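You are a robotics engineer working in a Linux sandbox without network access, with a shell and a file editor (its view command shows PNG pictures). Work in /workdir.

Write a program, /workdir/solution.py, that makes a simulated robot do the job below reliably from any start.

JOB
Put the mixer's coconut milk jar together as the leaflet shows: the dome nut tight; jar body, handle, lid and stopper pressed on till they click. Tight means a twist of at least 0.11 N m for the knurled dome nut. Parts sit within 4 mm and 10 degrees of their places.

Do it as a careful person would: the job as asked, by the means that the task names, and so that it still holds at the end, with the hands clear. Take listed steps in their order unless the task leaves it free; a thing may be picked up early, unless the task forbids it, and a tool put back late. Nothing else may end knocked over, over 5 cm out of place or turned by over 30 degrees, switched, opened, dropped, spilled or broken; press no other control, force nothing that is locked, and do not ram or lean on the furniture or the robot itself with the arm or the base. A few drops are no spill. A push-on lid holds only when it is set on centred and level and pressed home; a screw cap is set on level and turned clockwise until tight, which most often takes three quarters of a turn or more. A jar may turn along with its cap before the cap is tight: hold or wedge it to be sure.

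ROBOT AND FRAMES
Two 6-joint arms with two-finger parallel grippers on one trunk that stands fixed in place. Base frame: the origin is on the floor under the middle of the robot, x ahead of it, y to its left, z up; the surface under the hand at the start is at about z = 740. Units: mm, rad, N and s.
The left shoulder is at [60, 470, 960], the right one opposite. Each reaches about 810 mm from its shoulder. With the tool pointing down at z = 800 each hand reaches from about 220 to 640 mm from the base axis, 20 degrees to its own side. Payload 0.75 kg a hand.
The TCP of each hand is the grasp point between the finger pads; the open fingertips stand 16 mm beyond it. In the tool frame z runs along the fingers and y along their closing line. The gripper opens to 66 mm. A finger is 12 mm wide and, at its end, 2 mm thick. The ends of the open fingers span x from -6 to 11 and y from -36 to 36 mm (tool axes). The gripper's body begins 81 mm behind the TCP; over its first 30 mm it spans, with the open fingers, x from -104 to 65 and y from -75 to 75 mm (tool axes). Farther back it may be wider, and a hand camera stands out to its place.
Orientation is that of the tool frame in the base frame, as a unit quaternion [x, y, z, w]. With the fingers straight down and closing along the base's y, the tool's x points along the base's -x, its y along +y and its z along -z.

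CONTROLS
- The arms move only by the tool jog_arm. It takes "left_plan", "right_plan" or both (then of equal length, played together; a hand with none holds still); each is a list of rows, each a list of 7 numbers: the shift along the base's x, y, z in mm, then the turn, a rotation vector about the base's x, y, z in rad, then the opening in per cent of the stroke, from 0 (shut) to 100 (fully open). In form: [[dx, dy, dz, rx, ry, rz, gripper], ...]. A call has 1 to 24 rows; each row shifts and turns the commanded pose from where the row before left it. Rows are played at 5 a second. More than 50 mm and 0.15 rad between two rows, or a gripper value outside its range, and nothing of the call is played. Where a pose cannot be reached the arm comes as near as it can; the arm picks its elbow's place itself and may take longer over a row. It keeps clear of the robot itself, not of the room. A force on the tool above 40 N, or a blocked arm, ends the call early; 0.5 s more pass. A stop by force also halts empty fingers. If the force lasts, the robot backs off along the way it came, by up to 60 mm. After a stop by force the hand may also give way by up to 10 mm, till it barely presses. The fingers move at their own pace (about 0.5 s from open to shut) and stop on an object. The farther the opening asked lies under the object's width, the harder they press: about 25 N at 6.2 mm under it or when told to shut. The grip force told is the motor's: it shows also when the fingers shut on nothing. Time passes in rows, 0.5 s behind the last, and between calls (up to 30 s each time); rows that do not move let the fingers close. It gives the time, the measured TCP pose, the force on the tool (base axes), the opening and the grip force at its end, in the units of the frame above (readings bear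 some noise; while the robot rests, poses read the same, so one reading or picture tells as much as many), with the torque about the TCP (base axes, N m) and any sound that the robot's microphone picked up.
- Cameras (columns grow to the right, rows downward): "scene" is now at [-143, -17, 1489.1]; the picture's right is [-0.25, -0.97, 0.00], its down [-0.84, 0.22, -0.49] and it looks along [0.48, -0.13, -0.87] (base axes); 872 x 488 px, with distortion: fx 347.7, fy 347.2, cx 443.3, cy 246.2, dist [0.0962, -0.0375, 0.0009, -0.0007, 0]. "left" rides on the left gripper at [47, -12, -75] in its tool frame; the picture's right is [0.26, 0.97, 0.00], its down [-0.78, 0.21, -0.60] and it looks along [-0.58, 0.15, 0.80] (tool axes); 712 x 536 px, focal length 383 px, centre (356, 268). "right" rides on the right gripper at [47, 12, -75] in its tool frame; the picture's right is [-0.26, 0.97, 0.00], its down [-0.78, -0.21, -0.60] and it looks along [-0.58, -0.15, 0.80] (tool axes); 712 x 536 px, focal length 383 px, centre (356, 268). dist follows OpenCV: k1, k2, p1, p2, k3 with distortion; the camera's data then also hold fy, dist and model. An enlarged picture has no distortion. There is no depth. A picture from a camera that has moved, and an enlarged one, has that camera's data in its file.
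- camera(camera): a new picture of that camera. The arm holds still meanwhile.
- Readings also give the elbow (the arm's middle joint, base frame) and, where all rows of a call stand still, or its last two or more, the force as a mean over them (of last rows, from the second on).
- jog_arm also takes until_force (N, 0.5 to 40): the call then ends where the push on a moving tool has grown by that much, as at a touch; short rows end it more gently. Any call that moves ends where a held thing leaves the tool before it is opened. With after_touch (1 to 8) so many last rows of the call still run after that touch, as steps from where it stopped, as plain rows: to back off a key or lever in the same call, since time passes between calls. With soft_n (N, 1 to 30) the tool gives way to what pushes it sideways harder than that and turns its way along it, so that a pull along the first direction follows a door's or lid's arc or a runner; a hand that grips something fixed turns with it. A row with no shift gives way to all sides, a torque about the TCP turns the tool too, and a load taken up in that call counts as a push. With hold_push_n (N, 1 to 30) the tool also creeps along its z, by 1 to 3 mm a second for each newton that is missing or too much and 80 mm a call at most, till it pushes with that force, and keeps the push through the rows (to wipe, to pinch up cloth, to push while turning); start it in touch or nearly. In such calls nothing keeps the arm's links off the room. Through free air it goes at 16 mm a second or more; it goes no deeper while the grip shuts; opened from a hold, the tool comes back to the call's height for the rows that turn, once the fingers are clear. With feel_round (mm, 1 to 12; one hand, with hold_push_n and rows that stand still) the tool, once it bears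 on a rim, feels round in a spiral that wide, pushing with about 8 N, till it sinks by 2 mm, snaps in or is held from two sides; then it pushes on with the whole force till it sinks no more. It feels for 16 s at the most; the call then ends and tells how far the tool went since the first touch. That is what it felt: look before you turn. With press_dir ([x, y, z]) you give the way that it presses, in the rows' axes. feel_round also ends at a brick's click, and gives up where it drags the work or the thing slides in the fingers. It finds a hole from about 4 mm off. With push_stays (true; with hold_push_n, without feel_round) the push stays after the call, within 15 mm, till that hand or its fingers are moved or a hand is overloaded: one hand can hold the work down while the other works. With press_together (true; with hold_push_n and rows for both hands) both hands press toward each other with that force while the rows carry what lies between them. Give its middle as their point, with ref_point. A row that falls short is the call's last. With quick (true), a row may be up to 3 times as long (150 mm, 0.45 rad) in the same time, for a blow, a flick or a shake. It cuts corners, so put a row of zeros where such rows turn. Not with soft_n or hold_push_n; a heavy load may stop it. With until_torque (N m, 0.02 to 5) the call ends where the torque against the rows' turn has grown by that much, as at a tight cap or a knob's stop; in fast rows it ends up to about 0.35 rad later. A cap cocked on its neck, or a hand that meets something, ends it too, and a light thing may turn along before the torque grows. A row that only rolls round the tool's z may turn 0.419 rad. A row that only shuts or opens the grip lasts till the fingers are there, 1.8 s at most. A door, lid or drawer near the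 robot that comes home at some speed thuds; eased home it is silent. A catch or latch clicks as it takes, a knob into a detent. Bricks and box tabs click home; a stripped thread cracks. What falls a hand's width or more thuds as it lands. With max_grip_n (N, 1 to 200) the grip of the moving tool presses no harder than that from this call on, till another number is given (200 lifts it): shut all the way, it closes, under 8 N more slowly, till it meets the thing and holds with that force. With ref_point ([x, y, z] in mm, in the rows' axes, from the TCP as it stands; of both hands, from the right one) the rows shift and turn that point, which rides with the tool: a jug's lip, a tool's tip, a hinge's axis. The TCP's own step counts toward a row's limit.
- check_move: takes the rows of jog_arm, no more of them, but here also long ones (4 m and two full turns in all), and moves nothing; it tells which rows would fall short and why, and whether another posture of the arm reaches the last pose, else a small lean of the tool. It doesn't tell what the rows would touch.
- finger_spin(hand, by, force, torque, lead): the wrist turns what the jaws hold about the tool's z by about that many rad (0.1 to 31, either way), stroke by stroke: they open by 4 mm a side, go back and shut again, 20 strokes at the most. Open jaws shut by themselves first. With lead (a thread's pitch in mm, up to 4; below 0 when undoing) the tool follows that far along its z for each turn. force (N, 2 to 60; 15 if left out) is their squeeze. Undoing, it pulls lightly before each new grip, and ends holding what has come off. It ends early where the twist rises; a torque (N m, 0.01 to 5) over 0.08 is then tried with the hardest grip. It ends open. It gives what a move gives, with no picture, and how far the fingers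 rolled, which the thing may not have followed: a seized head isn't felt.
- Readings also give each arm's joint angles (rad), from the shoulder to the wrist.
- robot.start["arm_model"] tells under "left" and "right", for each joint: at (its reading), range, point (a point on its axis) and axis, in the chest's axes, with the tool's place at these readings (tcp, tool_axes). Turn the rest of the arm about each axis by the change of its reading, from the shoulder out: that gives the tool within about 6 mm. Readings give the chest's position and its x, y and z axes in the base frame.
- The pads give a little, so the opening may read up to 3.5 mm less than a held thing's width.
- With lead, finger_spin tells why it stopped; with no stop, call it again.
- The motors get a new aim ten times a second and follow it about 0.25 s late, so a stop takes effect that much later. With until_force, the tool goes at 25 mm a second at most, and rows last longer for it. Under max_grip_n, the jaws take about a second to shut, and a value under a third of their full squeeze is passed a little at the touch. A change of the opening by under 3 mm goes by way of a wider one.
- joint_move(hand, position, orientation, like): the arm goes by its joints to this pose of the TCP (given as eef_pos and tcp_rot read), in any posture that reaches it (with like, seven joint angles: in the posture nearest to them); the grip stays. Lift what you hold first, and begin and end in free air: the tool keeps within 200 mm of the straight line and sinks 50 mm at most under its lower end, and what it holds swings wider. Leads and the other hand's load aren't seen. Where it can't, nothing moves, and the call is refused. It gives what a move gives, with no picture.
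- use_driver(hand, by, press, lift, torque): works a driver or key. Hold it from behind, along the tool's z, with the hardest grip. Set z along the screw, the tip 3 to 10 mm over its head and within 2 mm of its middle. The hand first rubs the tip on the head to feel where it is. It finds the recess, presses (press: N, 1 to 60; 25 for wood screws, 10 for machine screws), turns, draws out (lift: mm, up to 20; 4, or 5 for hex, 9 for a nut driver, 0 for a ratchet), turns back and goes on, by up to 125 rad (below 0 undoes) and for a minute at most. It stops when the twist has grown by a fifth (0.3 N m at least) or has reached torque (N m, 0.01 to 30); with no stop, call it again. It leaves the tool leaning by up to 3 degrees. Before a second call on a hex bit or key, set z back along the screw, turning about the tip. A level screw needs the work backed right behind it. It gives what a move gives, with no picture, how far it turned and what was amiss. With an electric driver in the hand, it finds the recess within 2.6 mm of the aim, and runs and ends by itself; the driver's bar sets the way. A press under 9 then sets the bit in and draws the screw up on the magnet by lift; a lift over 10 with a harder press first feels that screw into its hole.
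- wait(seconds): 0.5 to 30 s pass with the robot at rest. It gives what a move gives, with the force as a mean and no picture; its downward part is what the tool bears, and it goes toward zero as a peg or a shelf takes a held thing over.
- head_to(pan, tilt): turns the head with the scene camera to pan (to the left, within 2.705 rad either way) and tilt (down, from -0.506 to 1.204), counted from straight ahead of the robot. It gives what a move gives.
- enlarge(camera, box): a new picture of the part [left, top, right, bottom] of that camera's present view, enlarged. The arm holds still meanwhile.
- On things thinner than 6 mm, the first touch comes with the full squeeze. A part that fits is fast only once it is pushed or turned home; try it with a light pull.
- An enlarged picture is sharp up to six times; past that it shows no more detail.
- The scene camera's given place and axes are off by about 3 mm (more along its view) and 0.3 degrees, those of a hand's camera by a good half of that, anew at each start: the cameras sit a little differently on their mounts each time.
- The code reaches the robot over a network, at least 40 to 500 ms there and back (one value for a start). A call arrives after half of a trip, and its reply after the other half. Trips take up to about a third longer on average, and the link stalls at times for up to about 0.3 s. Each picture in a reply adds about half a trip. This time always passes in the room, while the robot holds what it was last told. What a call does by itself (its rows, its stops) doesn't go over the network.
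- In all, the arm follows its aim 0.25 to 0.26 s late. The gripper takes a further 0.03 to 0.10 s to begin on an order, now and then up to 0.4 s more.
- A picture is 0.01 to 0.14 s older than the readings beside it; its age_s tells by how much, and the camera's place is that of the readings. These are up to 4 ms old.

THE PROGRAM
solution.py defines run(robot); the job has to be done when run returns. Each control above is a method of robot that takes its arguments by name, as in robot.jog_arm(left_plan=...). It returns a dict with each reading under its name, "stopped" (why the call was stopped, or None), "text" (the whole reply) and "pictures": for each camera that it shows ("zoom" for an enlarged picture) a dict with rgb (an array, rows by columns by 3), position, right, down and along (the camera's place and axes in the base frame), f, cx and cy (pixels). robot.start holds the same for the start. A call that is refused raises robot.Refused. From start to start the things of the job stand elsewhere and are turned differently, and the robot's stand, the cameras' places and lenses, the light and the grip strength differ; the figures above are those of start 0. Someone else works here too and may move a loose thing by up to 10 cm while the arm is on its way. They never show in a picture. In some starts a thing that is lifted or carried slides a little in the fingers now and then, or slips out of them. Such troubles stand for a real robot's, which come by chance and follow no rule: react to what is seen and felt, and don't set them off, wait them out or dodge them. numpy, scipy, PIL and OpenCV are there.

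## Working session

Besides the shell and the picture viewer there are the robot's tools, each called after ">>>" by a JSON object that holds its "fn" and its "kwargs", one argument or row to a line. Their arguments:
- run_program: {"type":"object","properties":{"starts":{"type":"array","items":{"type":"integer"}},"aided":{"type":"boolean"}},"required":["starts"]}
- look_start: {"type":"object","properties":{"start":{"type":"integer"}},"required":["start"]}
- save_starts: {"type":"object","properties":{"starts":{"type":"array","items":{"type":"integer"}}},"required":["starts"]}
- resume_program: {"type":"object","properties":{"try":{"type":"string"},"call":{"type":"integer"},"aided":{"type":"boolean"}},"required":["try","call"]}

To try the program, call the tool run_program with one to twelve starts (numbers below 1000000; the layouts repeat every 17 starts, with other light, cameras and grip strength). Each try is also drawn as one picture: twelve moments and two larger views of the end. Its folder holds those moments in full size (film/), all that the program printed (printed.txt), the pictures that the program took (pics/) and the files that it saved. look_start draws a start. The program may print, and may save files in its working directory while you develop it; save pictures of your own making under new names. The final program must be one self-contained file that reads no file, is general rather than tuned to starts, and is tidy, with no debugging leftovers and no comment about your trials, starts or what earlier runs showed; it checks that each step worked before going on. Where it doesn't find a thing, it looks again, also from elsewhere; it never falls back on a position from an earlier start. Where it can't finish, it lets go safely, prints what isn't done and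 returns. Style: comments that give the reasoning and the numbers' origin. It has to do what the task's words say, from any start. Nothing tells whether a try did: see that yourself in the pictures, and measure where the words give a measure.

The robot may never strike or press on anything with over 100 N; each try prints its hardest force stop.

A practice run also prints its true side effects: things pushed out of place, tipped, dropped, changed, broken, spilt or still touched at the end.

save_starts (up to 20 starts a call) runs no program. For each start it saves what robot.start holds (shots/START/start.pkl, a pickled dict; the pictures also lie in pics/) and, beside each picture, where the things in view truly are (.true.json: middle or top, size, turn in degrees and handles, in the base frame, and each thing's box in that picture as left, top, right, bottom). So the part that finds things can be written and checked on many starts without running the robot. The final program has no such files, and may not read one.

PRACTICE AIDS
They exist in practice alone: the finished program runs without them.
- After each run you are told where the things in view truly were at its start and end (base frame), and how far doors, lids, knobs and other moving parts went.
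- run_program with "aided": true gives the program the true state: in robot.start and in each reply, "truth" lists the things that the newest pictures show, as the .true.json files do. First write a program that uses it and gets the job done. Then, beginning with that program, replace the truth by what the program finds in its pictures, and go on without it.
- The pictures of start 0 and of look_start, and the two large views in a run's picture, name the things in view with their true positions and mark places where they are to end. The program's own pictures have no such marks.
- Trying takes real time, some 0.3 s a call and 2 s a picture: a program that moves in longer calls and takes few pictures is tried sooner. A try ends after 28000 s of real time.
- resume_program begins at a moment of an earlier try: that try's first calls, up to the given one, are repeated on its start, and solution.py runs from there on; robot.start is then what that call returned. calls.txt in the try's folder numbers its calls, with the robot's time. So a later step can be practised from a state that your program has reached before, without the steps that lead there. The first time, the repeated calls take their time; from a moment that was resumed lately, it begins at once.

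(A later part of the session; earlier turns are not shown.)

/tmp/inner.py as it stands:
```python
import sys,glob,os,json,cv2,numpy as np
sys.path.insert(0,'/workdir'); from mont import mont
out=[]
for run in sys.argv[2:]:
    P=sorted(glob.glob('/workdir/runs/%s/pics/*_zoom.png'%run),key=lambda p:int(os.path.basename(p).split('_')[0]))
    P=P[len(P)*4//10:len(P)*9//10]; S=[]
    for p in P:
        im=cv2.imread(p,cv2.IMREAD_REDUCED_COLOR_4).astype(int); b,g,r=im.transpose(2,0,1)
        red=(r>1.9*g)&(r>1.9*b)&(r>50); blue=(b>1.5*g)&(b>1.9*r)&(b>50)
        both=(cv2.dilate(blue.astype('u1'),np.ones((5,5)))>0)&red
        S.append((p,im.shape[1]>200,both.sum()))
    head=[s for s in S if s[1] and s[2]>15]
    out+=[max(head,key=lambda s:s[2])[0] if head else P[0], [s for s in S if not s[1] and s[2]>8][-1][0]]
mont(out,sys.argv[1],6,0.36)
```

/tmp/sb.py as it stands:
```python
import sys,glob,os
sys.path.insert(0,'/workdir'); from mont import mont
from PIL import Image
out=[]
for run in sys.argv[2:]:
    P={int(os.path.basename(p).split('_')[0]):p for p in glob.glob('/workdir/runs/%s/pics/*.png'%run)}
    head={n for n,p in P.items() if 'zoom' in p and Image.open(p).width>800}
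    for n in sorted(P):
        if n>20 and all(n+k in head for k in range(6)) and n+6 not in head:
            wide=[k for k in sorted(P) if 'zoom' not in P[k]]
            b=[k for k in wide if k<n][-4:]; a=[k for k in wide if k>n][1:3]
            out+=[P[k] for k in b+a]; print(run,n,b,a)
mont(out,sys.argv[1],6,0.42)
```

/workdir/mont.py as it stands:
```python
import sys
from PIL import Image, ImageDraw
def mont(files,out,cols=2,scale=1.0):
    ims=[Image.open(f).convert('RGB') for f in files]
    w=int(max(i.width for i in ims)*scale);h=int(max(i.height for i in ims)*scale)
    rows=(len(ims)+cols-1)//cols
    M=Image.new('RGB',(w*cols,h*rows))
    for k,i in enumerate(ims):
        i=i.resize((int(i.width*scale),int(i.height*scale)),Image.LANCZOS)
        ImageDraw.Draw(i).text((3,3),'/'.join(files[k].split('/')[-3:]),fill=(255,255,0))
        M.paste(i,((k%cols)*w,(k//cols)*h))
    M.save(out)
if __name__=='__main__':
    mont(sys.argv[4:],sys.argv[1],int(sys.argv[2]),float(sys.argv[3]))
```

>>> {"fn": "run_program", "kwargs": {
  "starts": [190,191,192,193,194,195,196,197,198,199]
}}

```text
start 190: the program ran to its end; ended at 1156 s after 819 calls; force stops 0; side effects: none; picture: runs/063_start190/film.png
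truly, at the start (base frame, mm): jar foot middle [423.0, -125.0, 779.0], turned 1.0 degrees; black seal bush middle [407.0, -257.0, 763.0], turned -95.0 degrees; four-armed beater middle [395.0, -386.0, 763.0], turned -95.0 degrees; brass spacer middle [472.0, -263.0, 763.0], turned -95.0 degrees; two-armed beater middle [475.0, -394.0, 763.0], turned -95.0 degrees; red gasket middle [646.0, -437.0, 754.0], turned 23.0 degrees; filter sleeve middle [627.0, 240.0, 801.0], turned -24.0 degrees; knurled dome nut middle [547.0, -449.0, 762.0], turned -49.0 degrees; jar body middle [608.0, 77.0, 804.0], turned 155.0 degrees; jar handle middle [386.0, 9.0, 763.0], turned 100.0 degrees; milk jar lid middle [468.0, 265.0, 767.0], turned -97.0 degrees; white stopper middle [635.0, -64.0, 756.0], turned -132.0 degrees; jar parts board middle [501.0, 144.0, 788.0], turned -88.0 degrees; beater parts board middle [500.0, -341.0, 753.0], turned -95.0 degrees
truly, at the end (base frame, mm): jar foot middle [373.0, -134.0, 779.0], turned -162.0 degrees; filter sleeve middle [371.0, -133.0, 819.0], turned -20.0 degrees; jar body middle [363.0, -137.0, 831.0], turned -163.0 degrees; jar handle middle [287.0, -161.0, 835.0], turned -162.0 degrees; milk jar lid middle [373.0, -134.0, 890.0], turned -42.0 degrees; white stopper middle [373.0, -134.0, 911.0], turned 120.0 degrees; beater parts board middle [500.0, -341.0, 753.0], turned -95.0 degrees; red tape gun middle [621.0, 569.0, 769.0], turned 0.0 degrees
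the foot is not where it was
the right arm was stopped: stopped in row 1 (right hand): the held thing left the tool; the commanded pose is now the measured one
The jar is put together.

start 191: the program ran to its end; ended at 1114 s after 749 calls; force stops 0; side effects: none; picture: runs/063_start191/film.png
truly, at the start (base frame, mm): jar foot middle [443.0, -120.0, 779.0], turned 85.0 degrees; black seal bush middle [372.0, -305.0, 763.0], turned -86.0 degrees; four-armed beater middle [381.0, -434.0, 763.0], turned -86.0 degrees; brass spacer middle [436.0, -300.0, 763.0], turned -86.0 degrees; two-armed beater middle [461.0, -429.0, 763.0], turned -86.0 degrees; red gasket middle [636.0, -477.0, 752.0], turned 12.0 degrees; filter sleeve middle [613.0, 218.0, 801.0], turned -54.0 degrees; knurled dome nut middle [657.0, -339.0, 750.0], turned 83.0 degrees; jar body middle [591.0, 64.0, 804.0], turned -111.0 degrees; jar handle middle [554.0, -177.0, 755.0], turned 86.0 degrees; milk jar lid middle [458.0, 245.0, 767.0], turned 82.0 degrees; white stopper middle [656.0, -86.0, 756.0], turned -83.0 degrees; jar parts board middle [470.0, 134.0, 788.0], turned -88.0 degrees; beater parts board middle [477.0, -372.0, 753.0], turned -86.0 degrees
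truly, at the end (base frame, mm): jar foot middle [375.0, -100.0, 779.0], turned -58.0 degrees; four-armed beater middle [375.0, -101.0, 787.0], turned -148.0 degrees; two-armed beater middle [375.0, -101.0, 803.0], turned 121.0 degrees; filter sleeve middle [377.0, -102.0, 819.0], turned -60.0 degrees; knurled dome nut middle [375.0, -100.0, 817.0], turned 144.0 degrees; jar body middle [367.0, -106.0, 831.0], turned -148.0 degrees; jar handle middle [299.0, -148.0, 835.0], turned -148.0 degrees; milk jar lid middle [375.0, -100.0, 890.0], turned 162.0 degrees; white stopper middle [375.0, -100.0, 911.0], turned -131.0 degrees; beater parts board middle [477.0, -372.0, 753.0], turned -86.0 degrees; red tape gun middle [622.0, 568.0, 769.0], turned 0.0 degrees
The jar is put together.

start 192: the program ran to its end; ended at 745 s after 683 calls; force stops 0; side effects: none; picture: runs/063_start192/film.png
truly, at the start (base frame, mm): jar foot middle [421.0, -101.0, 779.0], turned 180.0 degrees; black seal bush middle [353.0, -262.0, 763.0], turned -86.0 degrees; four-armed beater middle [362.0, -392.0, 763.0], turned -86.0 degrees; brass spacer middle [418.0, -258.0, 763.0], turned -86.0 degrees; two-armed beater middle [442.0, -386.0, 763.0], turned -86.0 degrees; red gasket middle [527.0, -346.0, 756.0], turned -50.0 degrees; filter sleeve middle [611.0, 223.0, 789.0], turned 161.0 degrees; knurled dome nut middle [312.0, -159.0, 750.0], turned -25.0 degrees; jar body middle [489.0, 119.0, 804.0], turned -91.0 degrees; jar handle middle [576.0, 51.0, 762.0], turned -56.0 degrees; milk jar lid middle [364.0, 340.0, 763.0], turned -79.0 degrees; white stopper middle [617.0, -175.0, 756.0], turned -172.0 degrees; jar parts board middle [420.0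, 176.0, 788.0], turned -91.0 degrees; beater parts board middle [458.0, -330.0, 753.0], turned -86.0 degrees
truly, at the end (base frame, mm): jar foot middle [333.0, -44.0, 779.0], turned 22.0 degrees; four-armed beater middle [334.0, -45.0, 787.0], turned 112.0 degrees; two-armed beater middle [334.0, -44.0, 803.0], turned 23.0 degrees; red gasket middle [333.0, -44.0, 774.0], turned -86.0 degrees; filter sleeve middle [333.0, -43.0, 819.0], turned 97.0 degrees; knurled dome nut middle [333.0, -44.0, 817.0], turned -151.0 degrees; jar body middle [330.0, -35.0, 831.0], turned 112.0 degrees; jar handle middle [300.0, 39.0, 835.0], turned 112.0 degrees; milk jar lid middle [333.0, -44.0, 890.0], turned 59.0 degrees; white stopper middle [333.0, -44.0, 911.0], turned -153.0 degrees; beater parts board middle [457.0, -330.0, 753.0], turned -86.0 degrees; red tape gun middle [571.0, 619.0, 769.0], turned 0.0 degrees; jar parts board middle [420.0, 176.0, 788.0], turned -91.0 degrees
the nut is not where it was
The jar is put together.

start 193: the program ran to its end; ended at 876 s after 851 calls; force stops 0; side effects: none; picture: runs/063_start193/film.png
truly, at the start (base frame, mm): jar foot middle [354.0, -227.0, 779.0], turned -70.0 degrees; black seal bush middle [287.0, -470.0, 763.0], turned -69.0 degrees; four-armed beater middle [333.0, -592.0, 763.0], turned -69.0 degrees; brass spacer middle [347.0, -447.0, 763.0], turned -69.0 degrees; two-armed beater middle [408.0, -563.0, 763.0], turned -69.0 degrees; red gasket middle [536.0, -578.0, 756.0], turned -13.0 degrees; filter sleeve middle [529.0, 167.0, 796.0], turned -14.0 degrees; knurled dome nut middle [575.0, -277.0, 750.0], turned -139.0 degrees; jar body middle [492.0, -29.0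, 804.0], turned -77.0 degrees; jar handle middle [334.0, -24.0, 763.0], turned -31.0 degrees; milk jar lid middle [369.0, 162.0, 767.0], turned 61.0 degrees; white stopper middle [555.0, -341.0, 755.0], turned 105.0 degrees; jar parts board middle [371.0, 44.0, 788.0], turned -93.0 degrees; beater parts board middle [407.0, -505.0, 753.0], turned -69.0 degrees
truly, at the end (base frame, mm): jar foot middle [308.0, -191.0, 779.0], turned 172.0 degrees; red gasket middle [308.0, -191.0, 774.0], turned -51.0 degrees; jar body middle [310.0, -181.0, 831.0], turned 82.0 degrees; jar handle middle [321.0, -103.0, 835.0], turned 81.0 degrees; milk jar lid middle [308.0, -191.0, 890.0], turned 92.0 degrees; white stopper middle [308.0, -191.0, 911.0], turned 143.0 degrees; beater parts board middle [407.0, -504.0, 753.0], turned -69.0 degrees; red tape gun middle [522.0, 468.0, 769.0], turned 0.0 degrees; brown carton right bottom flap middle [407.0, 658.0, 744.0], turned to -0.0 degrees (shut 90.0, open 0.0); brown carton back bottom flap middle [403.0, 691.0, 751.0], turned to 0.0 degrees (shut 90.0, open 0.0); brown carton right wall middle [493.0, 658.0, 744.0], turned to 2.0 degrees (shut 90.0, open 0.0); brown carton back wall middle [493.0, 691.0, 751.0], turned to 178.0 degrees (shut 90.0, open 0.0); brown carton right top flap middle [579.0, 658.0, 744.0], turned to -0.0 degrees (shut 90.0, open 0.0)
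truly, parts that move: brown carton right bottom flap turns from 90 (shut) to 0 (open) degrees: -0 at the start, -0 to -0 on the way, -0 at the end; brown carton back bottom flap turns from 90 (shut) to 0 (open) degrees: 0 at the start, 0 to 0 on the way, 0 at the end; brown carton right wall turns from 90 (shut) to 0 (open) degrees: 2 at the start, 2 to 2 on the way, 2 at the end; brown carton back wall turns from 90 (shut) to 0 (open) degrees: 178 at the start, 178 to 178 on the way, 178 at the end; brown carton right top flap turns from 90 (shut) to 0 (open) degrees: -0 at the start, -0 to -0 on the way, -0 at the end
the gasket is not in its seat
The jar is put together.

start 194: the program ran to its end; ended at 1088 s after 928 calls; force stops 0; side effects: none; picture: runs/063_start194/film.png
truly, at the start (base frame, mm): jar foot middle [469.0, -154.0, 779.0], turned -78.0 degrees; black seal bush middle [288.0, -290.0, 763.0], turned -90.0 degrees; four-armed beater middle [288.0, -420.0, 763.0], turned -90.0 degrees; brass spacer middle [353.0, -290.0, 763.0], turned -90.0 degrees; two-armed beater middle [368.0, -420.0, 763.0], turned -90.0 degrees; red gasket middle [492.0, -373.0, 756.0], turned -175.0 degrees; filter sleeve middle [529.0, 289.0, 795.0], turned 100.0 degrees; knurled dome nut middle [573.0, -474.0, 750.0], turned 150.0 degrees; jar body middle [463.0, 40.0, 804.0], turned -111.0 degrees; jar handle middle [351.0, 28.0, 763.0], turned -174.0 degrees; milk jar lid middle [385.0, 242.0, 767.0], turned -76.0 degrees; white stopper middle [570.0, -263.0, 756.0], turned 157.0 degrees; jar parts board middle [380.0, 128.0, 788.0], turned -88.0 degrees; beater parts board middle [388.0, -365.0, 753.0], turned -90.0 degrees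; jar leaflet middle [701.0, -112.0, 873.0], turned -92.0 degrees
truly, at the end (base frame, mm): jar foot middle [328.0, -170.0, 779.0], turned 113.0 degrees; four-armed beater middle [327.0, -170.0, 787.0], turned 112.0 degrees; two-armed beater middle [328.0, -170.0, 803.0], turned -158.0 degrees; red gasket middle [327.0, -170.0, 774.0], turned 147.0 degrees; filter sleeve middle [327.0, -170.0, 819.0], turned -71.0 degrees; knurled dome nut middle [328.0, -170.0, 817.0], turned 17.0 degrees; jar body middle [324.0, -160.0, 831.0], turned 112.0 degrees; jar handle middle [293.0, -87.0, 835.0], turned 113.0 degrees; milk jar lid middle [328.0, -170.0, 890.0], turned 7.0 degrees; white stopper middle [328.0, -170.0, 911.0], turned 72.0 degrees; beater parts board middle [388.0, -365.0, 753.0], turned -90.0 degrees; red tape gun middle [522.0, 568.0, 769.0], turned 0.0 degrees; brown carton right bottom flap middle [407.0, 758.0, 744.0], turned to -0.0 degrees (shut 90.0, open 0.0)
truly, parts that move: brown carton right bottom flap turns from 90 (shut) to 0 (open) degrees: -0 at the start, -0 to -0 on the way, -0 at the end; brown carton right wall turns from 90 (shut) to 0 (open) degrees: 2 at the start, 2 to 2 on the way, 2 at the end
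the nut is not where it was
the nut is not where it was
the nut is not where it was
the nut is not where it was
the nut is not where it was
the nut is not where it was
the nut is not where it was
The jar is put together.

start 195: the program ran to its end; ended at 912 s after 787 calls; force stops 0; side effects: none; picture: runs/063_start195/film.png
truly, at the start (base frame, mm): jar foot middle [372.0, -122.0, 779.0], turned 171.0 degrees; black seal bush middle [321.0, -266.0, 763.0], turned -89.0 degrees; four-armed beater middle [324.0, -396.0, 763.0], turned -89.0 degrees; brass spacer middle [386.0, -265.0, 763.0], turned -89.0 degrees; two-armed beater middle [404.0, -395.0, 763.0], turned -89.0 degrees; red gasket middle [564.0, -288.0, 756.0], turned 166.0 degrees; filter sleeve middle [590.0, 282.0, 796.0], turned -92.0 degrees; knurled dome nut middle [550.0, -171.0, 750.0], turned -98.0 degrees; jar body middle [563.0, 150.0, 804.0], turned -16.0 degrees; jar handle middle [575.0, -65.0, 751.0], turned -76.0 degrees; milk jar lid middle [371.0, 224.0, 767.0], turned -93.0 degrees; white stopper middle [363.0, -489.0, 756.0], turned 54.0 degrees; jar parts board middle [443.0, 155.0, 788.0], turned -93.0 degrees; beater parts board middle [423.0, -339.0, 753.0], turned -89.0 degrees; jar leaflet middle [778.0, -64.0, 873.0], turned -92.0 degrees
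truly, at the end (base frame, mm): jar foot middle [321.0, -63.0, 779.0], turned 36.0 degrees; four-armed beater middle [321.0, -63.0, 787.0], turned 125.0 degrees; two-armed beater middle [321.0, -63.0, 803.0], turned 125.0 degrees; knurled dome nut middle [321.0, -63.0, 817.0], turned 48.0 degrees; jar body middle [312.0, -69.0, 831.0], turned -144.0 degrees; jar handle middle [248.0, -115.0, 835.0], turned -145.0 degrees; milk jar lid middle [321.0, -63.0, 890.0], turned 41.0 degrees; white stopper middle [321.0, -63.0, 911.0], turned 127.0 degrees; beater parts board middle [423.0, -340.0, 753.0], turned -89.0 degrees; red tape gun middle [572.0, 618.0, 769.0], turned 0.0 degrees
The jar is put together.

start 196: the program ran to its end; ended at 985 s after 745 calls; force stops 0; side effects: none; picture: runs/063_start196/film.png
truly, at the start (base frame, mm): jar foot middle [438.0, -65.0, 779.0], turned -90.0 degrees; black seal bush middle [300.0, -247.0, 763.0], turned -80.0 degrees; four-armed beater middle [322.0, -376.0, 763.0], turned -80.0 degrees; brass spacer middle [364.0, -236.0, 763.0], turned -80.0 degrees; two-armed beater middle [401.0, -362.0, 763.0], turned -80.0 degrees; red gasket middle [409.0, -450.0, 752.0], turned 10.0 degrees; filter sleeve middle [522.0, 272.0, 801.0], turned -27.0 degrees; knurled dome nut middle [537.0, -207.0, 762.0], turned 15.0 degrees; jar body middle [475.0, 86.0, 804.0], turned 3.0 degrees; jar handle middle [341.0, 212.0, 763.0], turned -176.0 degrees; milk jar lid middle [344.0, 331.0, 763.0], turned -168.0 degrees; white stopper middle [316.0, -185.0, 757.0], turned 19.0 degrees; jar parts board middle [420.0, 165.0, 788.0], turned -93.0 degrees; beater parts board middle [411.0, -304.0, 753.0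], turned -80.0 degrees; jar leaflet middle [735.0, -78.0, 873.0], turned -97.0 degrees
truly, at the end (base frame, mm): jar foot middle [330.0, -56.0, 779.0], turned 106.0 degrees; four-armed beater middle [329.0, -56.0, 787.0], turned -164.0 degrees; two-armed beater middle [329.0, -56.0, 803.0], turned 105.0 degrees; knurled dome nut middle [330.0, -56.0, 817.0], turned -152.0 degrees; jar body middle [332.0, -66.0, 831.0], turned -74.0 degrees; jar handle middle [354.0, -143.0, 835.0], turned -75.0 degrees; milk jar lid middle [330.0, -56.0, 890.0], turned 76.0 degrees; white stopper middle [330.0, -56.0, 911.0], turned 58.0 degrees; beater parts board middle [411.0, -305.0, 753.0], turned -80.0 degrees; red tape gun middle [522.0, 618.0, 769.0], turned 0.0 degrees; jar parts board middle [420.0, 165.0, 788.0], turned -93.0 degrees
truly, parts that move: brown carton right bottom flap turns from 90 (shut) to 0 (open) degrees: -0 at the start, -0 to -0 on the way, -0 at the end
The jar is put together.

start 197: the program ran to its end; ended at 1248 s after 1035 calls; force stops 0; side effects: none; picture: runs/063_start197/film.png
truly, at the start (base frame, mm): jar foot middle [590.0, -200.0, 779.0], turned 80.0 degrees; black seal bush middle [389.0, -440.0, 763.0], turned -83.0 degrees; four-armed beater middle [405.0, -569.0, 763.0], turned -83.0 degrees; brass spacer middle [454.0, -432.0, 763.0], turned -83.0 degrees; two-armed beater middle [485.0, -559.0, 763.0], turned -83.0 degrees; red gasket middle [631.0, -399.0, 754.0], turned 103.0 degrees; filter sleeve middle [600.0, 201.0, 795.0], turned 43.0 degrees; knurled dome nut middle [464.0, -152.0, 750.0], turned 147.0 degrees; jar body middle [556.0, 1.0, 804.0], turned 176.0 degrees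; jar handle middle [367.0, -2.0, 763.0], turned -172.0 degrees; milk jar lid middle [429.0, 184.0, 765.0], turned 34.0 degrees; white stopper middle [375.0, -301.0, 756.0], turned 156.0 degrees; jar parts board middle [474.0, 37.0, 788.0], turned -90.0 degrees; beater parts board middle [498.0, -502.0, 753.0], turned -83.0 degrees
truly, at the end (base frame, mm): jar foot middle [362.0, -162.0, 779.0], turned 163.0 degrees; four-armed beater middle [362.0, -163.0, 787.0], turned -106.0 degrees; two-armed beater middle [362.0, -163.0, 803.0], turned -108.0 degrees; red gasket middle [362.0, -162.0, 774.0], turned 29.0 degrees; filter sleeve middle [363.0, -161.0, 819.0], turned -176.0 degrees; knurled dome nut middle [362.0, -162.0, 817.0], turned -41.0 degrees; jar body middle [365.0, -152.0, 831.0], turned 72.0 degrees; jar handle middle [389.0, -77.0, 835.0], turned 73.0 degrees; milk jar lid middle [362.0, -162.0, 890.0], turned -135.0 degrees; white stopper middle [362.0, -162.0, 911.0], turned -119.0 degrees; beater parts board middle [497.0, -504.0, 753.0], turned -82.0 degrees; brown carton right bottom flap middle [507.0, 658.0, 744.0], turned to -0.0 degrees (shut 90.0, open 0.0); brown carton back bottom flap middle [503.0, 691.0, 751.0], turned to 0.0 degrees (shut 90.0, open 0.0); red tape gun middle [622.0, 468.0, 769.0], turned 0.0 degrees
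truly, parts that move: brown carton right bottom flap turns from 90 (shut) to 0 (open) degrees: -0 at the start, -0 to -0 on the way, -0 at the end; brown carton back bottom flap turns from 90 (shut) to 0 (open) degrees: 0 at the start, 0 to 0 on the way, 0 at the end; brown carton right wall turns from 90 (shut) to 0 (open) degrees: 2 at the start, 2 to 2 on the way, 2 at the end
the two-armed beater catches on its way down
The jar is put together.

start 198: the program ran to its end; ended at 1170 s after 989 calls; force stops 0; side effects: none; picture: runs/063_start198/film.png
truly, at the start (base frame, mm): jar foot middle [468.0, -75.0, 779.0], turned -90.0 degrees; black seal bush middle [321.0, -303.0, 763.0], turned -80.0 degrees; four-armed beater middle [344.0, -431.0, 763.0], turned -80.0 degrees; brass spacer middle [385.0, -292.0, 763.0], turned -80.0 degrees; two-armed beater middle [423.0, -417.0, 763.0], turned -80.0 degrees; red gasket middle [572.0, -362.0, 756.0], turned 117.0 degrees; filter sleeve middle [491.0, 340.0, 796.0], turned -60.0 degrees; knurled dome nut middle [364.0, -102.0, 750.0], turned 147.0 degrees; jar body middle [569.0, 179.0, 804.0], turned -172.0 degrees; jar handle middle [425.0, 7.0, 753.0], turned 118.0 degrees; milk jar lid middle [353.0, 333.0, 764.0], turned -103.0 degrees; white stopper middle [608.0, -242.0, 755.0], turned -46.0 degrees; jar parts board middle [438.0, 180.0, 788.0], turned -90.0 degrees; beater parts board middle [433.0, -359.0, 753.0], turned -80.0 degrees
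truly, at the end (base frame, mm): jar foot middle [454.0, -117.0, 779.0], turned 24.0 degrees; jar body middle [445.0, -121.0, 831.0], turned -156.0 degrees; jar handle middle [372.0, -154.0, 835.0], turned -156.0 degrees; milk jar lid middle [454.0, -117.0, 890.0], turned 100.0 degrees; white stopper middle [454.0, -117.0, 911.0], turned -130.0 degrees; beater parts board middle [433.0, -359.0, 753.0], turned -80.0 degrees; red tape gun middle [572.0, 618.0, 769.0], turned 0.0 degrees; jar parts board middle [438.0, 180.0, 788.0], turned -90.0 degrees
truly, parts that move: brown carton right bottom flap turns from 90 (shut) to 0 (open) degrees: -0 at the start, -0 to -0 on the way, -0 at the end
the nut is not where it was
The jar is put together.

start 199: the program ran to its end; ended at 894 s after 752 calls; force stops 0; side effects: none; picture: runs/063_start199/film.png
truly, at the start (base frame, mm): jar foot middle [479.0, -115.0, 779.0], turned -93.0 degrees; black seal bush middle [354.0, -330.0, 763.0], turned -92.0 degrees; four-armed beater middle [350.0, -460.0, 763.0], turned -92.0 degrees; brass spacer middle [419.0, -332.0, 763.0], turned -92.0 degrees; two-armed beater middle [430.0, -463.0, 763.0], turned -92.0 degrees; red gasket middle [481.0, -560.0, 751.0], turned -90.0 degrees; filter sleeve middle [608.0, 250.0, 797.0], turned 176.0 degrees; knurled dome nut middle [349.0, -214.0, 750.0], turned -84.0 degrees; jar body middle [555.0, 81.0, 804.0], turned 20.0 degrees; jar handle middle [310.0, 167.0, 763.0], turned 14.0 degrees; milk jar lid middle [462.0, 335.0, 762.0], turned 77.0 degrees; white stopper middle [611.0, -70.0, 756.0], turned 99.0 degrees; beater parts board middle [452.0, -408.0, 753.0], turned -92.0 degrees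; jar parts board middle [439.0, 158.0, 788.0], turned -88.0 degrees; jar leaflet middle [801.0, -172.0, 873.0], turned -86.0 degrees
truly, at the end (base frame, mm): jar foot middle [329.0, -85.0, 779.0], turned -164.0 degrees; four-armed beater middle [329.0, -85.0, 787.0], turned 106.0 degrees; two-armed beater middle [329.0, -85.0, 803.0], turned -75.0 degrees; knurled dome nut middle [329.0, -85.0, 817.0], turned 102.0 degrees; jar body middle [332.0, -95.0, 831.0], turned -75.0 degrees; jar handle middle [351.0, -172.0, 835.0], turned -75.0 degrees; milk jar lid middle [329.0, -85.0, 890.0], turned -47.0 degrees; white stopper middle [329.0, -85.0, 911.0], turned -138.0 degrees; beater parts board middle [451.0, -410.0, 753.0], turned -92.0 degrees; red tape gun middle [571.0, 569.0, 769.0], turned 0.0 degrees; brown carton right bottom flap middle [457.0, 758.0, 744.0], turned to -0.0 degrees (shut 90.0, open 0.0)
truly, parts that move: brown carton right bottom flap turns from 90 (shut) to 0 (open) degrees: -0 at the start, -0 to -0 on the way, -0 at the end
the nut is not where it was
The jar is put together.
```

```bash
cd /workdir; cmp solution.py runs/063_start190/solution.py && echo same; rm -f /tmp/m.png /tmp/n.png; timeout 40 python3 /tmp/inner.py /tmp/m.png 063_start19{0,1,2,3,4,5,6,7,8,9} & timeout 40 python3 /tmp/sb.py /tmp/n.png 063_start19{0,2,3,7,8,9}; wait
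```

```text
same
063_start190 41 [22, 25, 29, 35] [50, 55]
063_start192 279 [266, 267, 272, 275] [288, 292]
063_start193 438 [418, 424, 427, 434] [446, 449]
063_start197 384 [368, 375, 378, 381] [395, 401]
063_start198 299 [286, 287, 292, 295] [308, 312]
063_start199 255 [242, 243, 248, 251] [264, 268]
```

View /tmp/m.png

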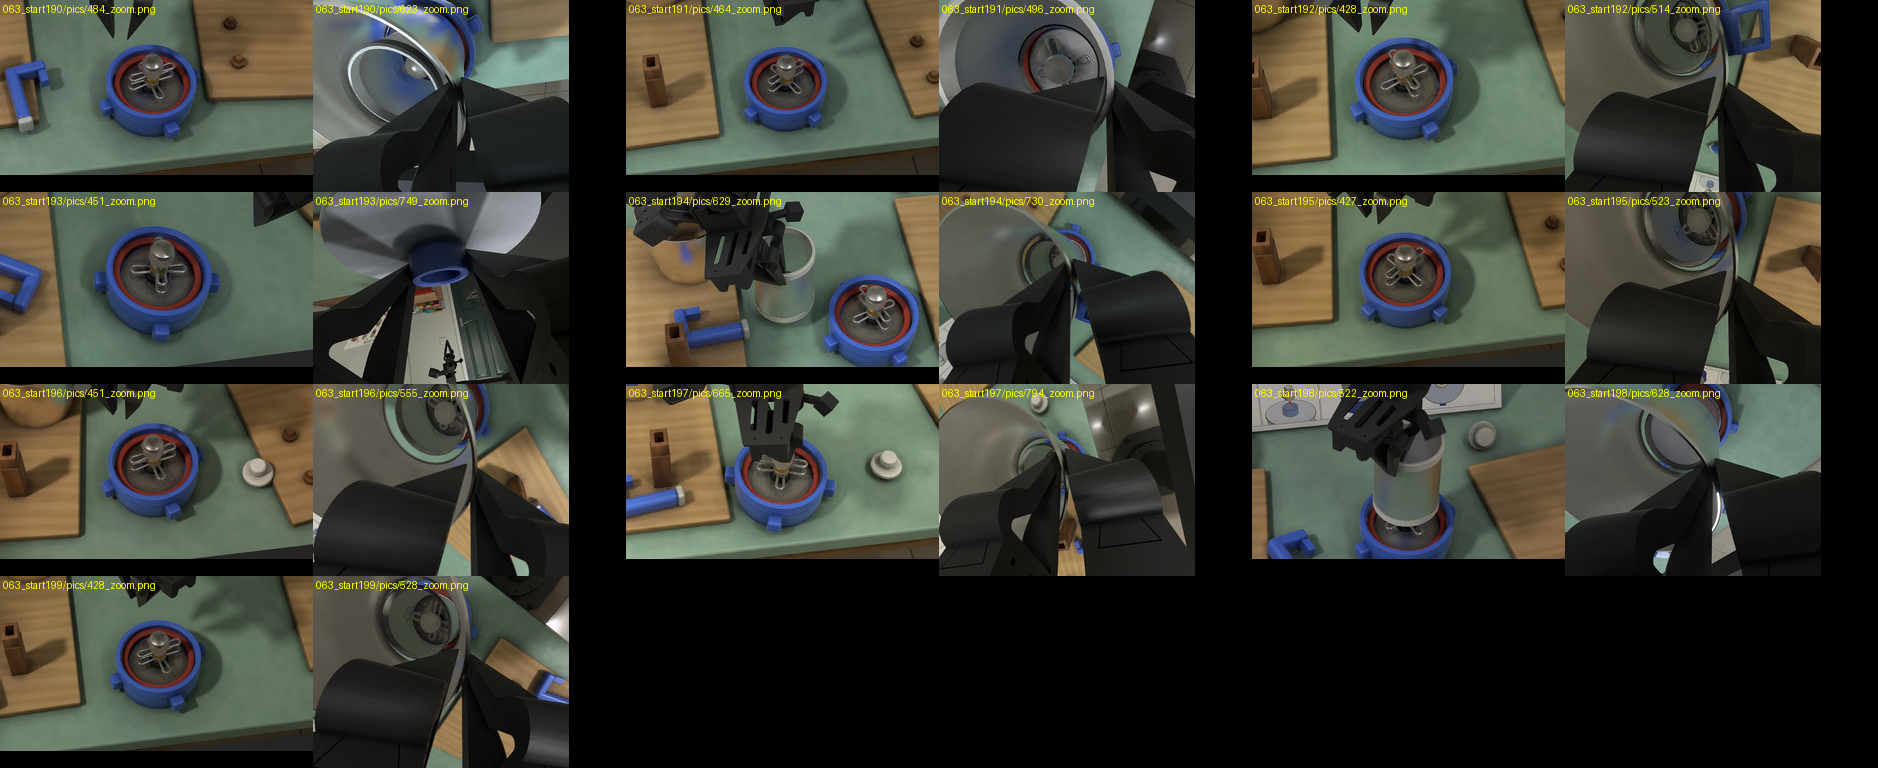

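View /tmp/n.png

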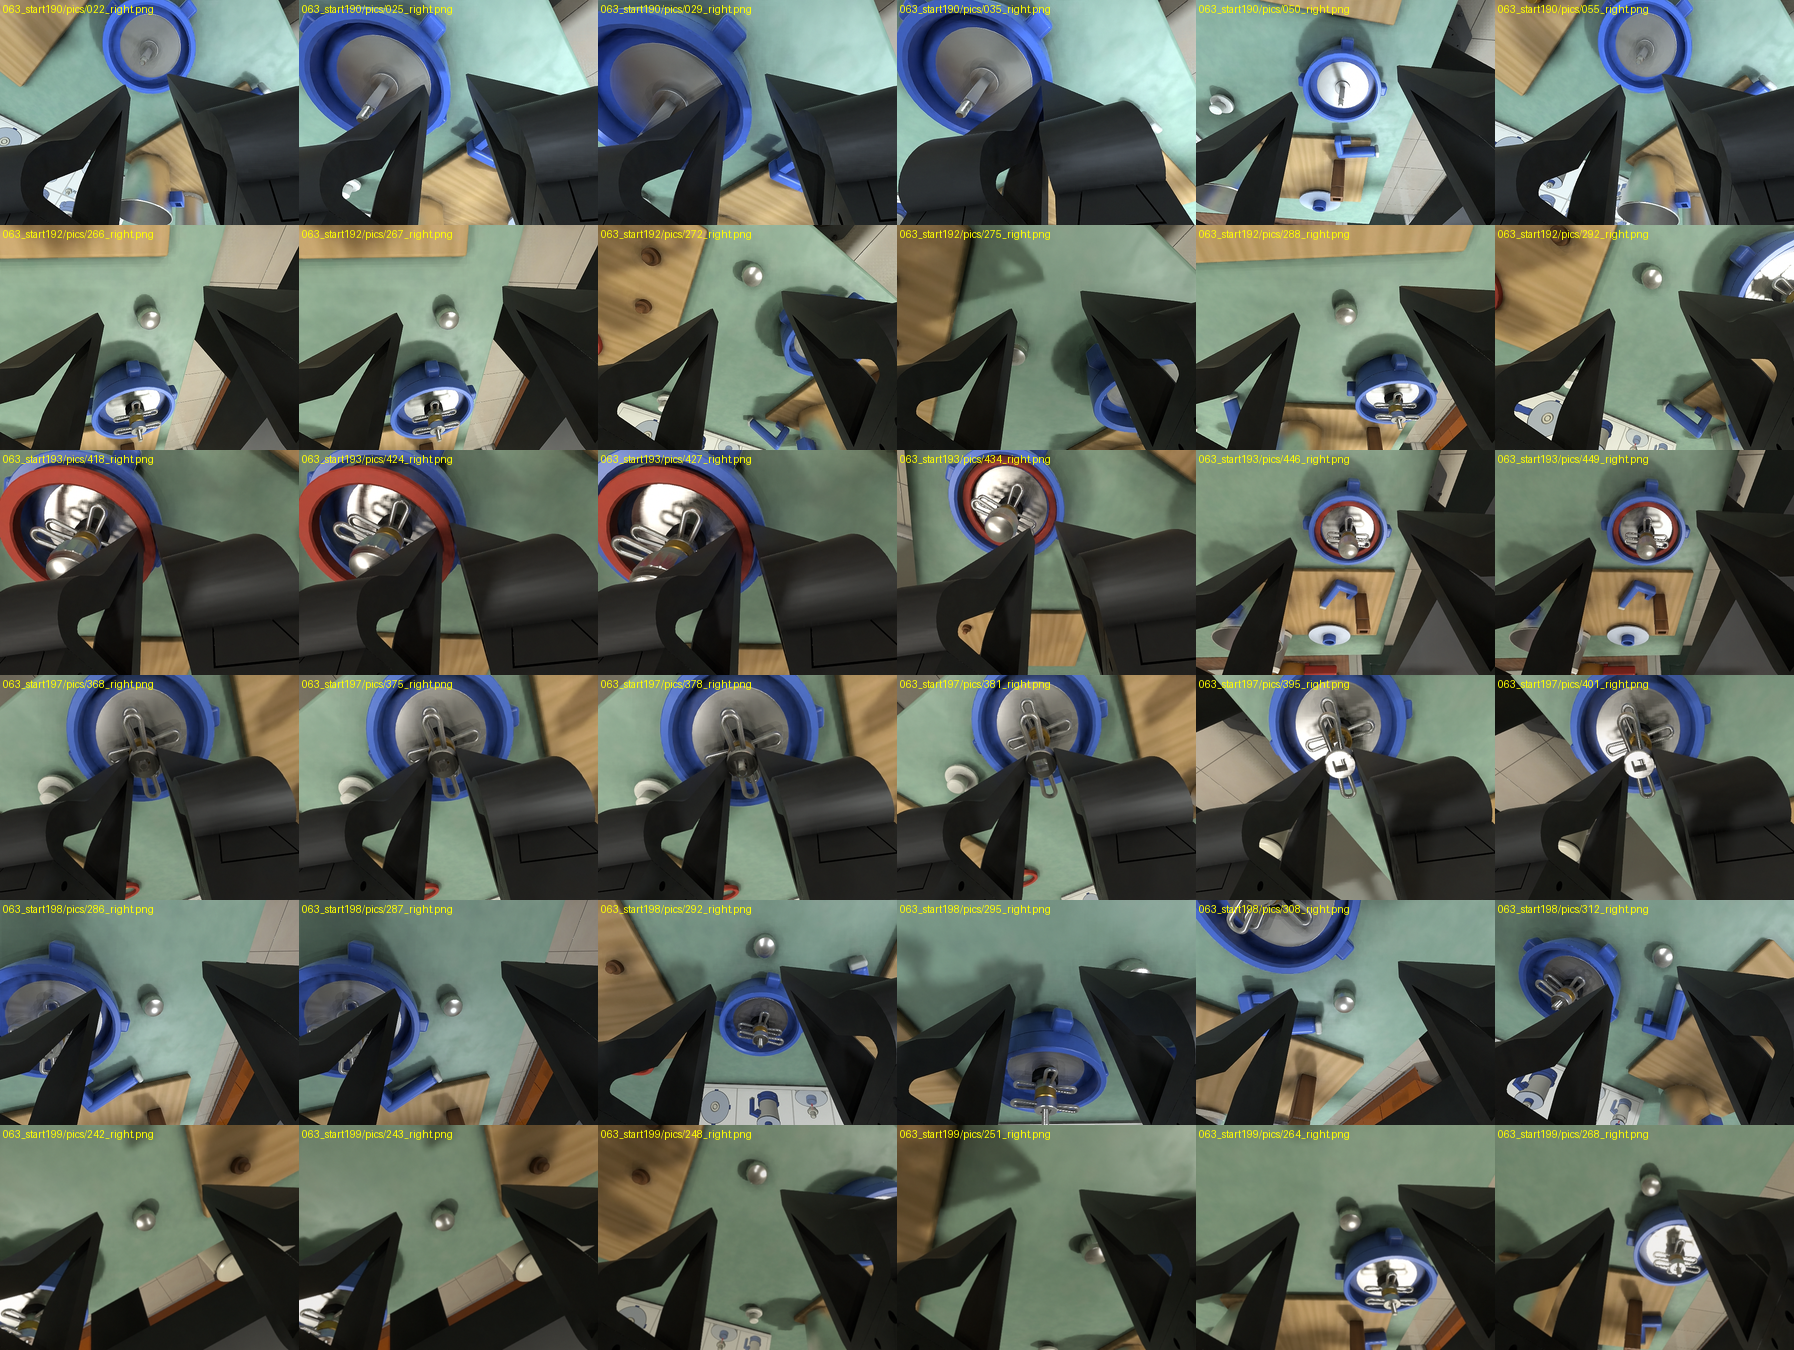

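```bash
cd /workdir; rm -f /tmp/m.png; n=$(grep -n -i "left the tool" runs/063_start190/calls.txt | head -1 | cut -d: -f1); echo slip $n; grep -n "head_to" runs/063_start190/calls.txt | cut -c1-60 | head -8; cat /tmp/sb.py | head -20
A=$(ls runs/063_start198/pics/*_zoom.png | awk -F/ '{n=$NF+0; if(n>=478&&n<=512)print}' | tail -12); B=$(ls runs/063_start190/pics/*_right.png | awk -F/ -v k=${n:-0} '{n=$NF+0; if(k&&n>=k-14&&n<=k+25)print}' | head -6); timeout 20 python3 mont.py /tmp/m.png 6 0.4 $A $B
```

```text
slip
3:3 3.5 s head_to
import sys,glob,os
sys.path.insert(0,'/workdir'); from mont import mont
from PIL import Image
out=[]
for run in sys.argv[2:]:
    P={int(os.path.basename(p).split('_')[0]):p for p in glob.glob('/workdir/runs/%s/pics/*.png'%run)}
    head={n for n,p in P.items() if 'zoom' in p and Image.open(p).width>800}
    for n in sorted(P):
        if n>20 and all(n+k in head for k in range(6)) and n+6 not in head:
            wide=[k for k in sorted(P) if 'zoom' not in P[k]]
            b=[k for k in wide if k<n][-4:]; a=[k for k in wide if k>n][1:3]
            out+=[P[k] for k in b+a]; print(run,n,b,a)
mont(out,sys.argv[1],6,0.42)
```

View /tmp/m.png

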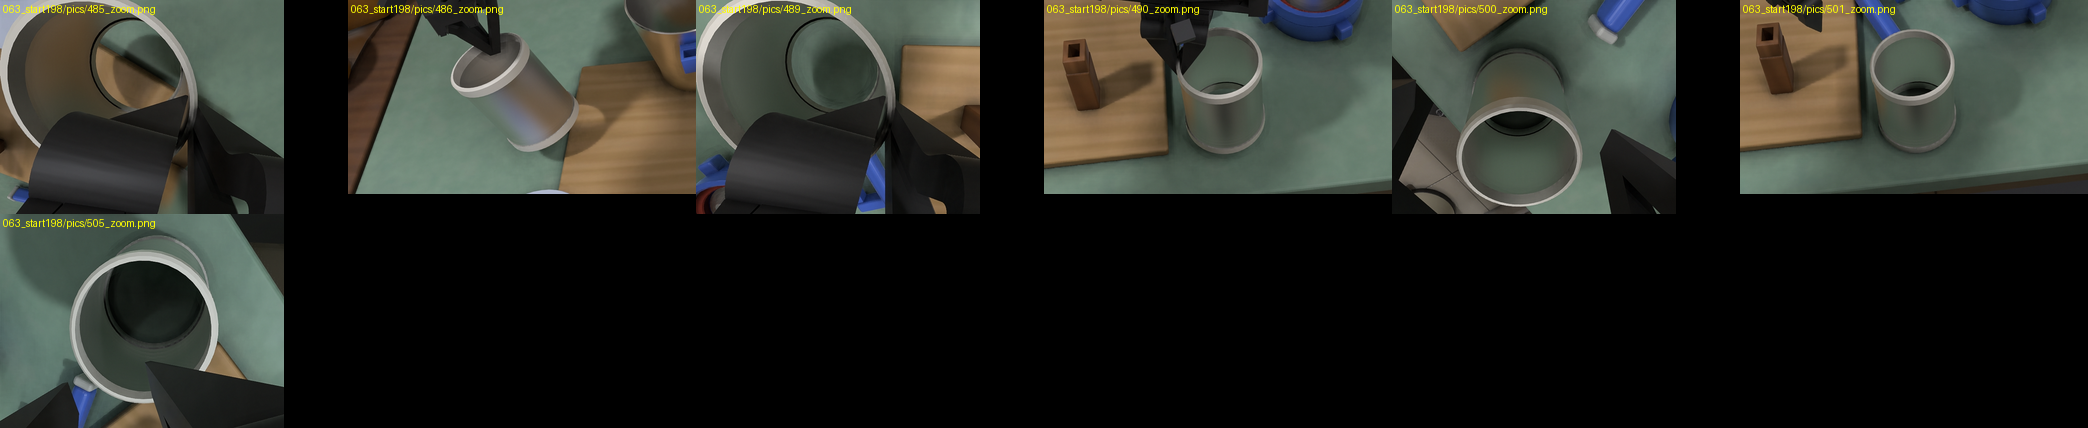

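```bash
cd /workdir; rm -f /tmp/m.png; A=$(ls runs/063_start198/pics/*_zoom.png | awk -F/ '{n=$NF+0; if(n>=440&&n<=477)print}' | tail -8); B=$(ls runs/063_start190/pics/*_right.png | awk -F/ '{n=$NF+0; if(n>=55&&n<=100)print}' | head -10); timeout 20 python3 mont.py /tmp/m.png 6 0.4 $A $B; grep -i -n "stop" runs/063_start190/calls.txt | head -3
```

```text
(no output)
```

View /tmp/m.png

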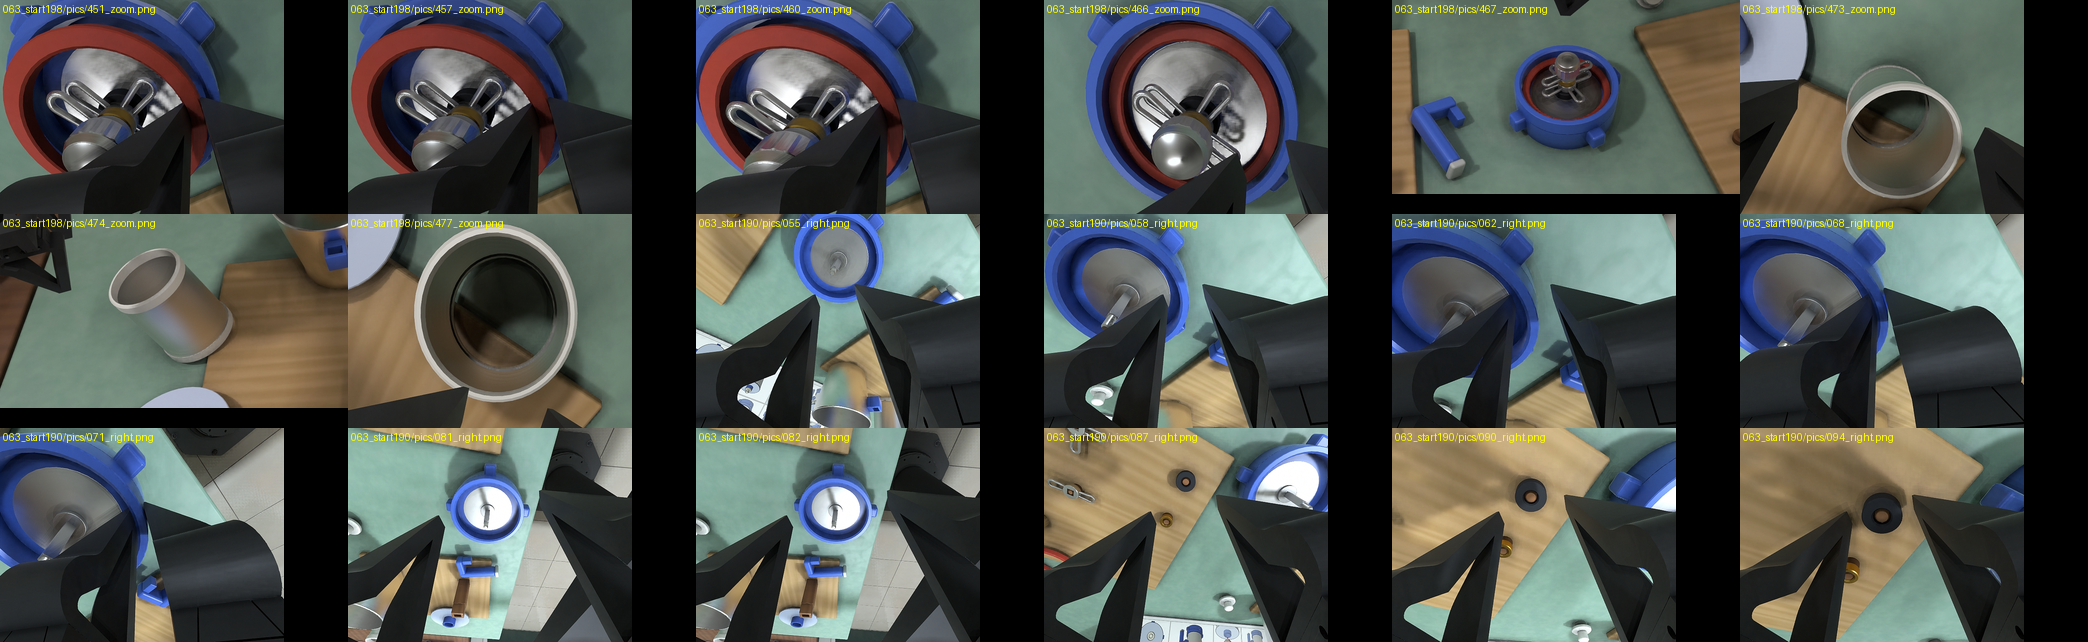

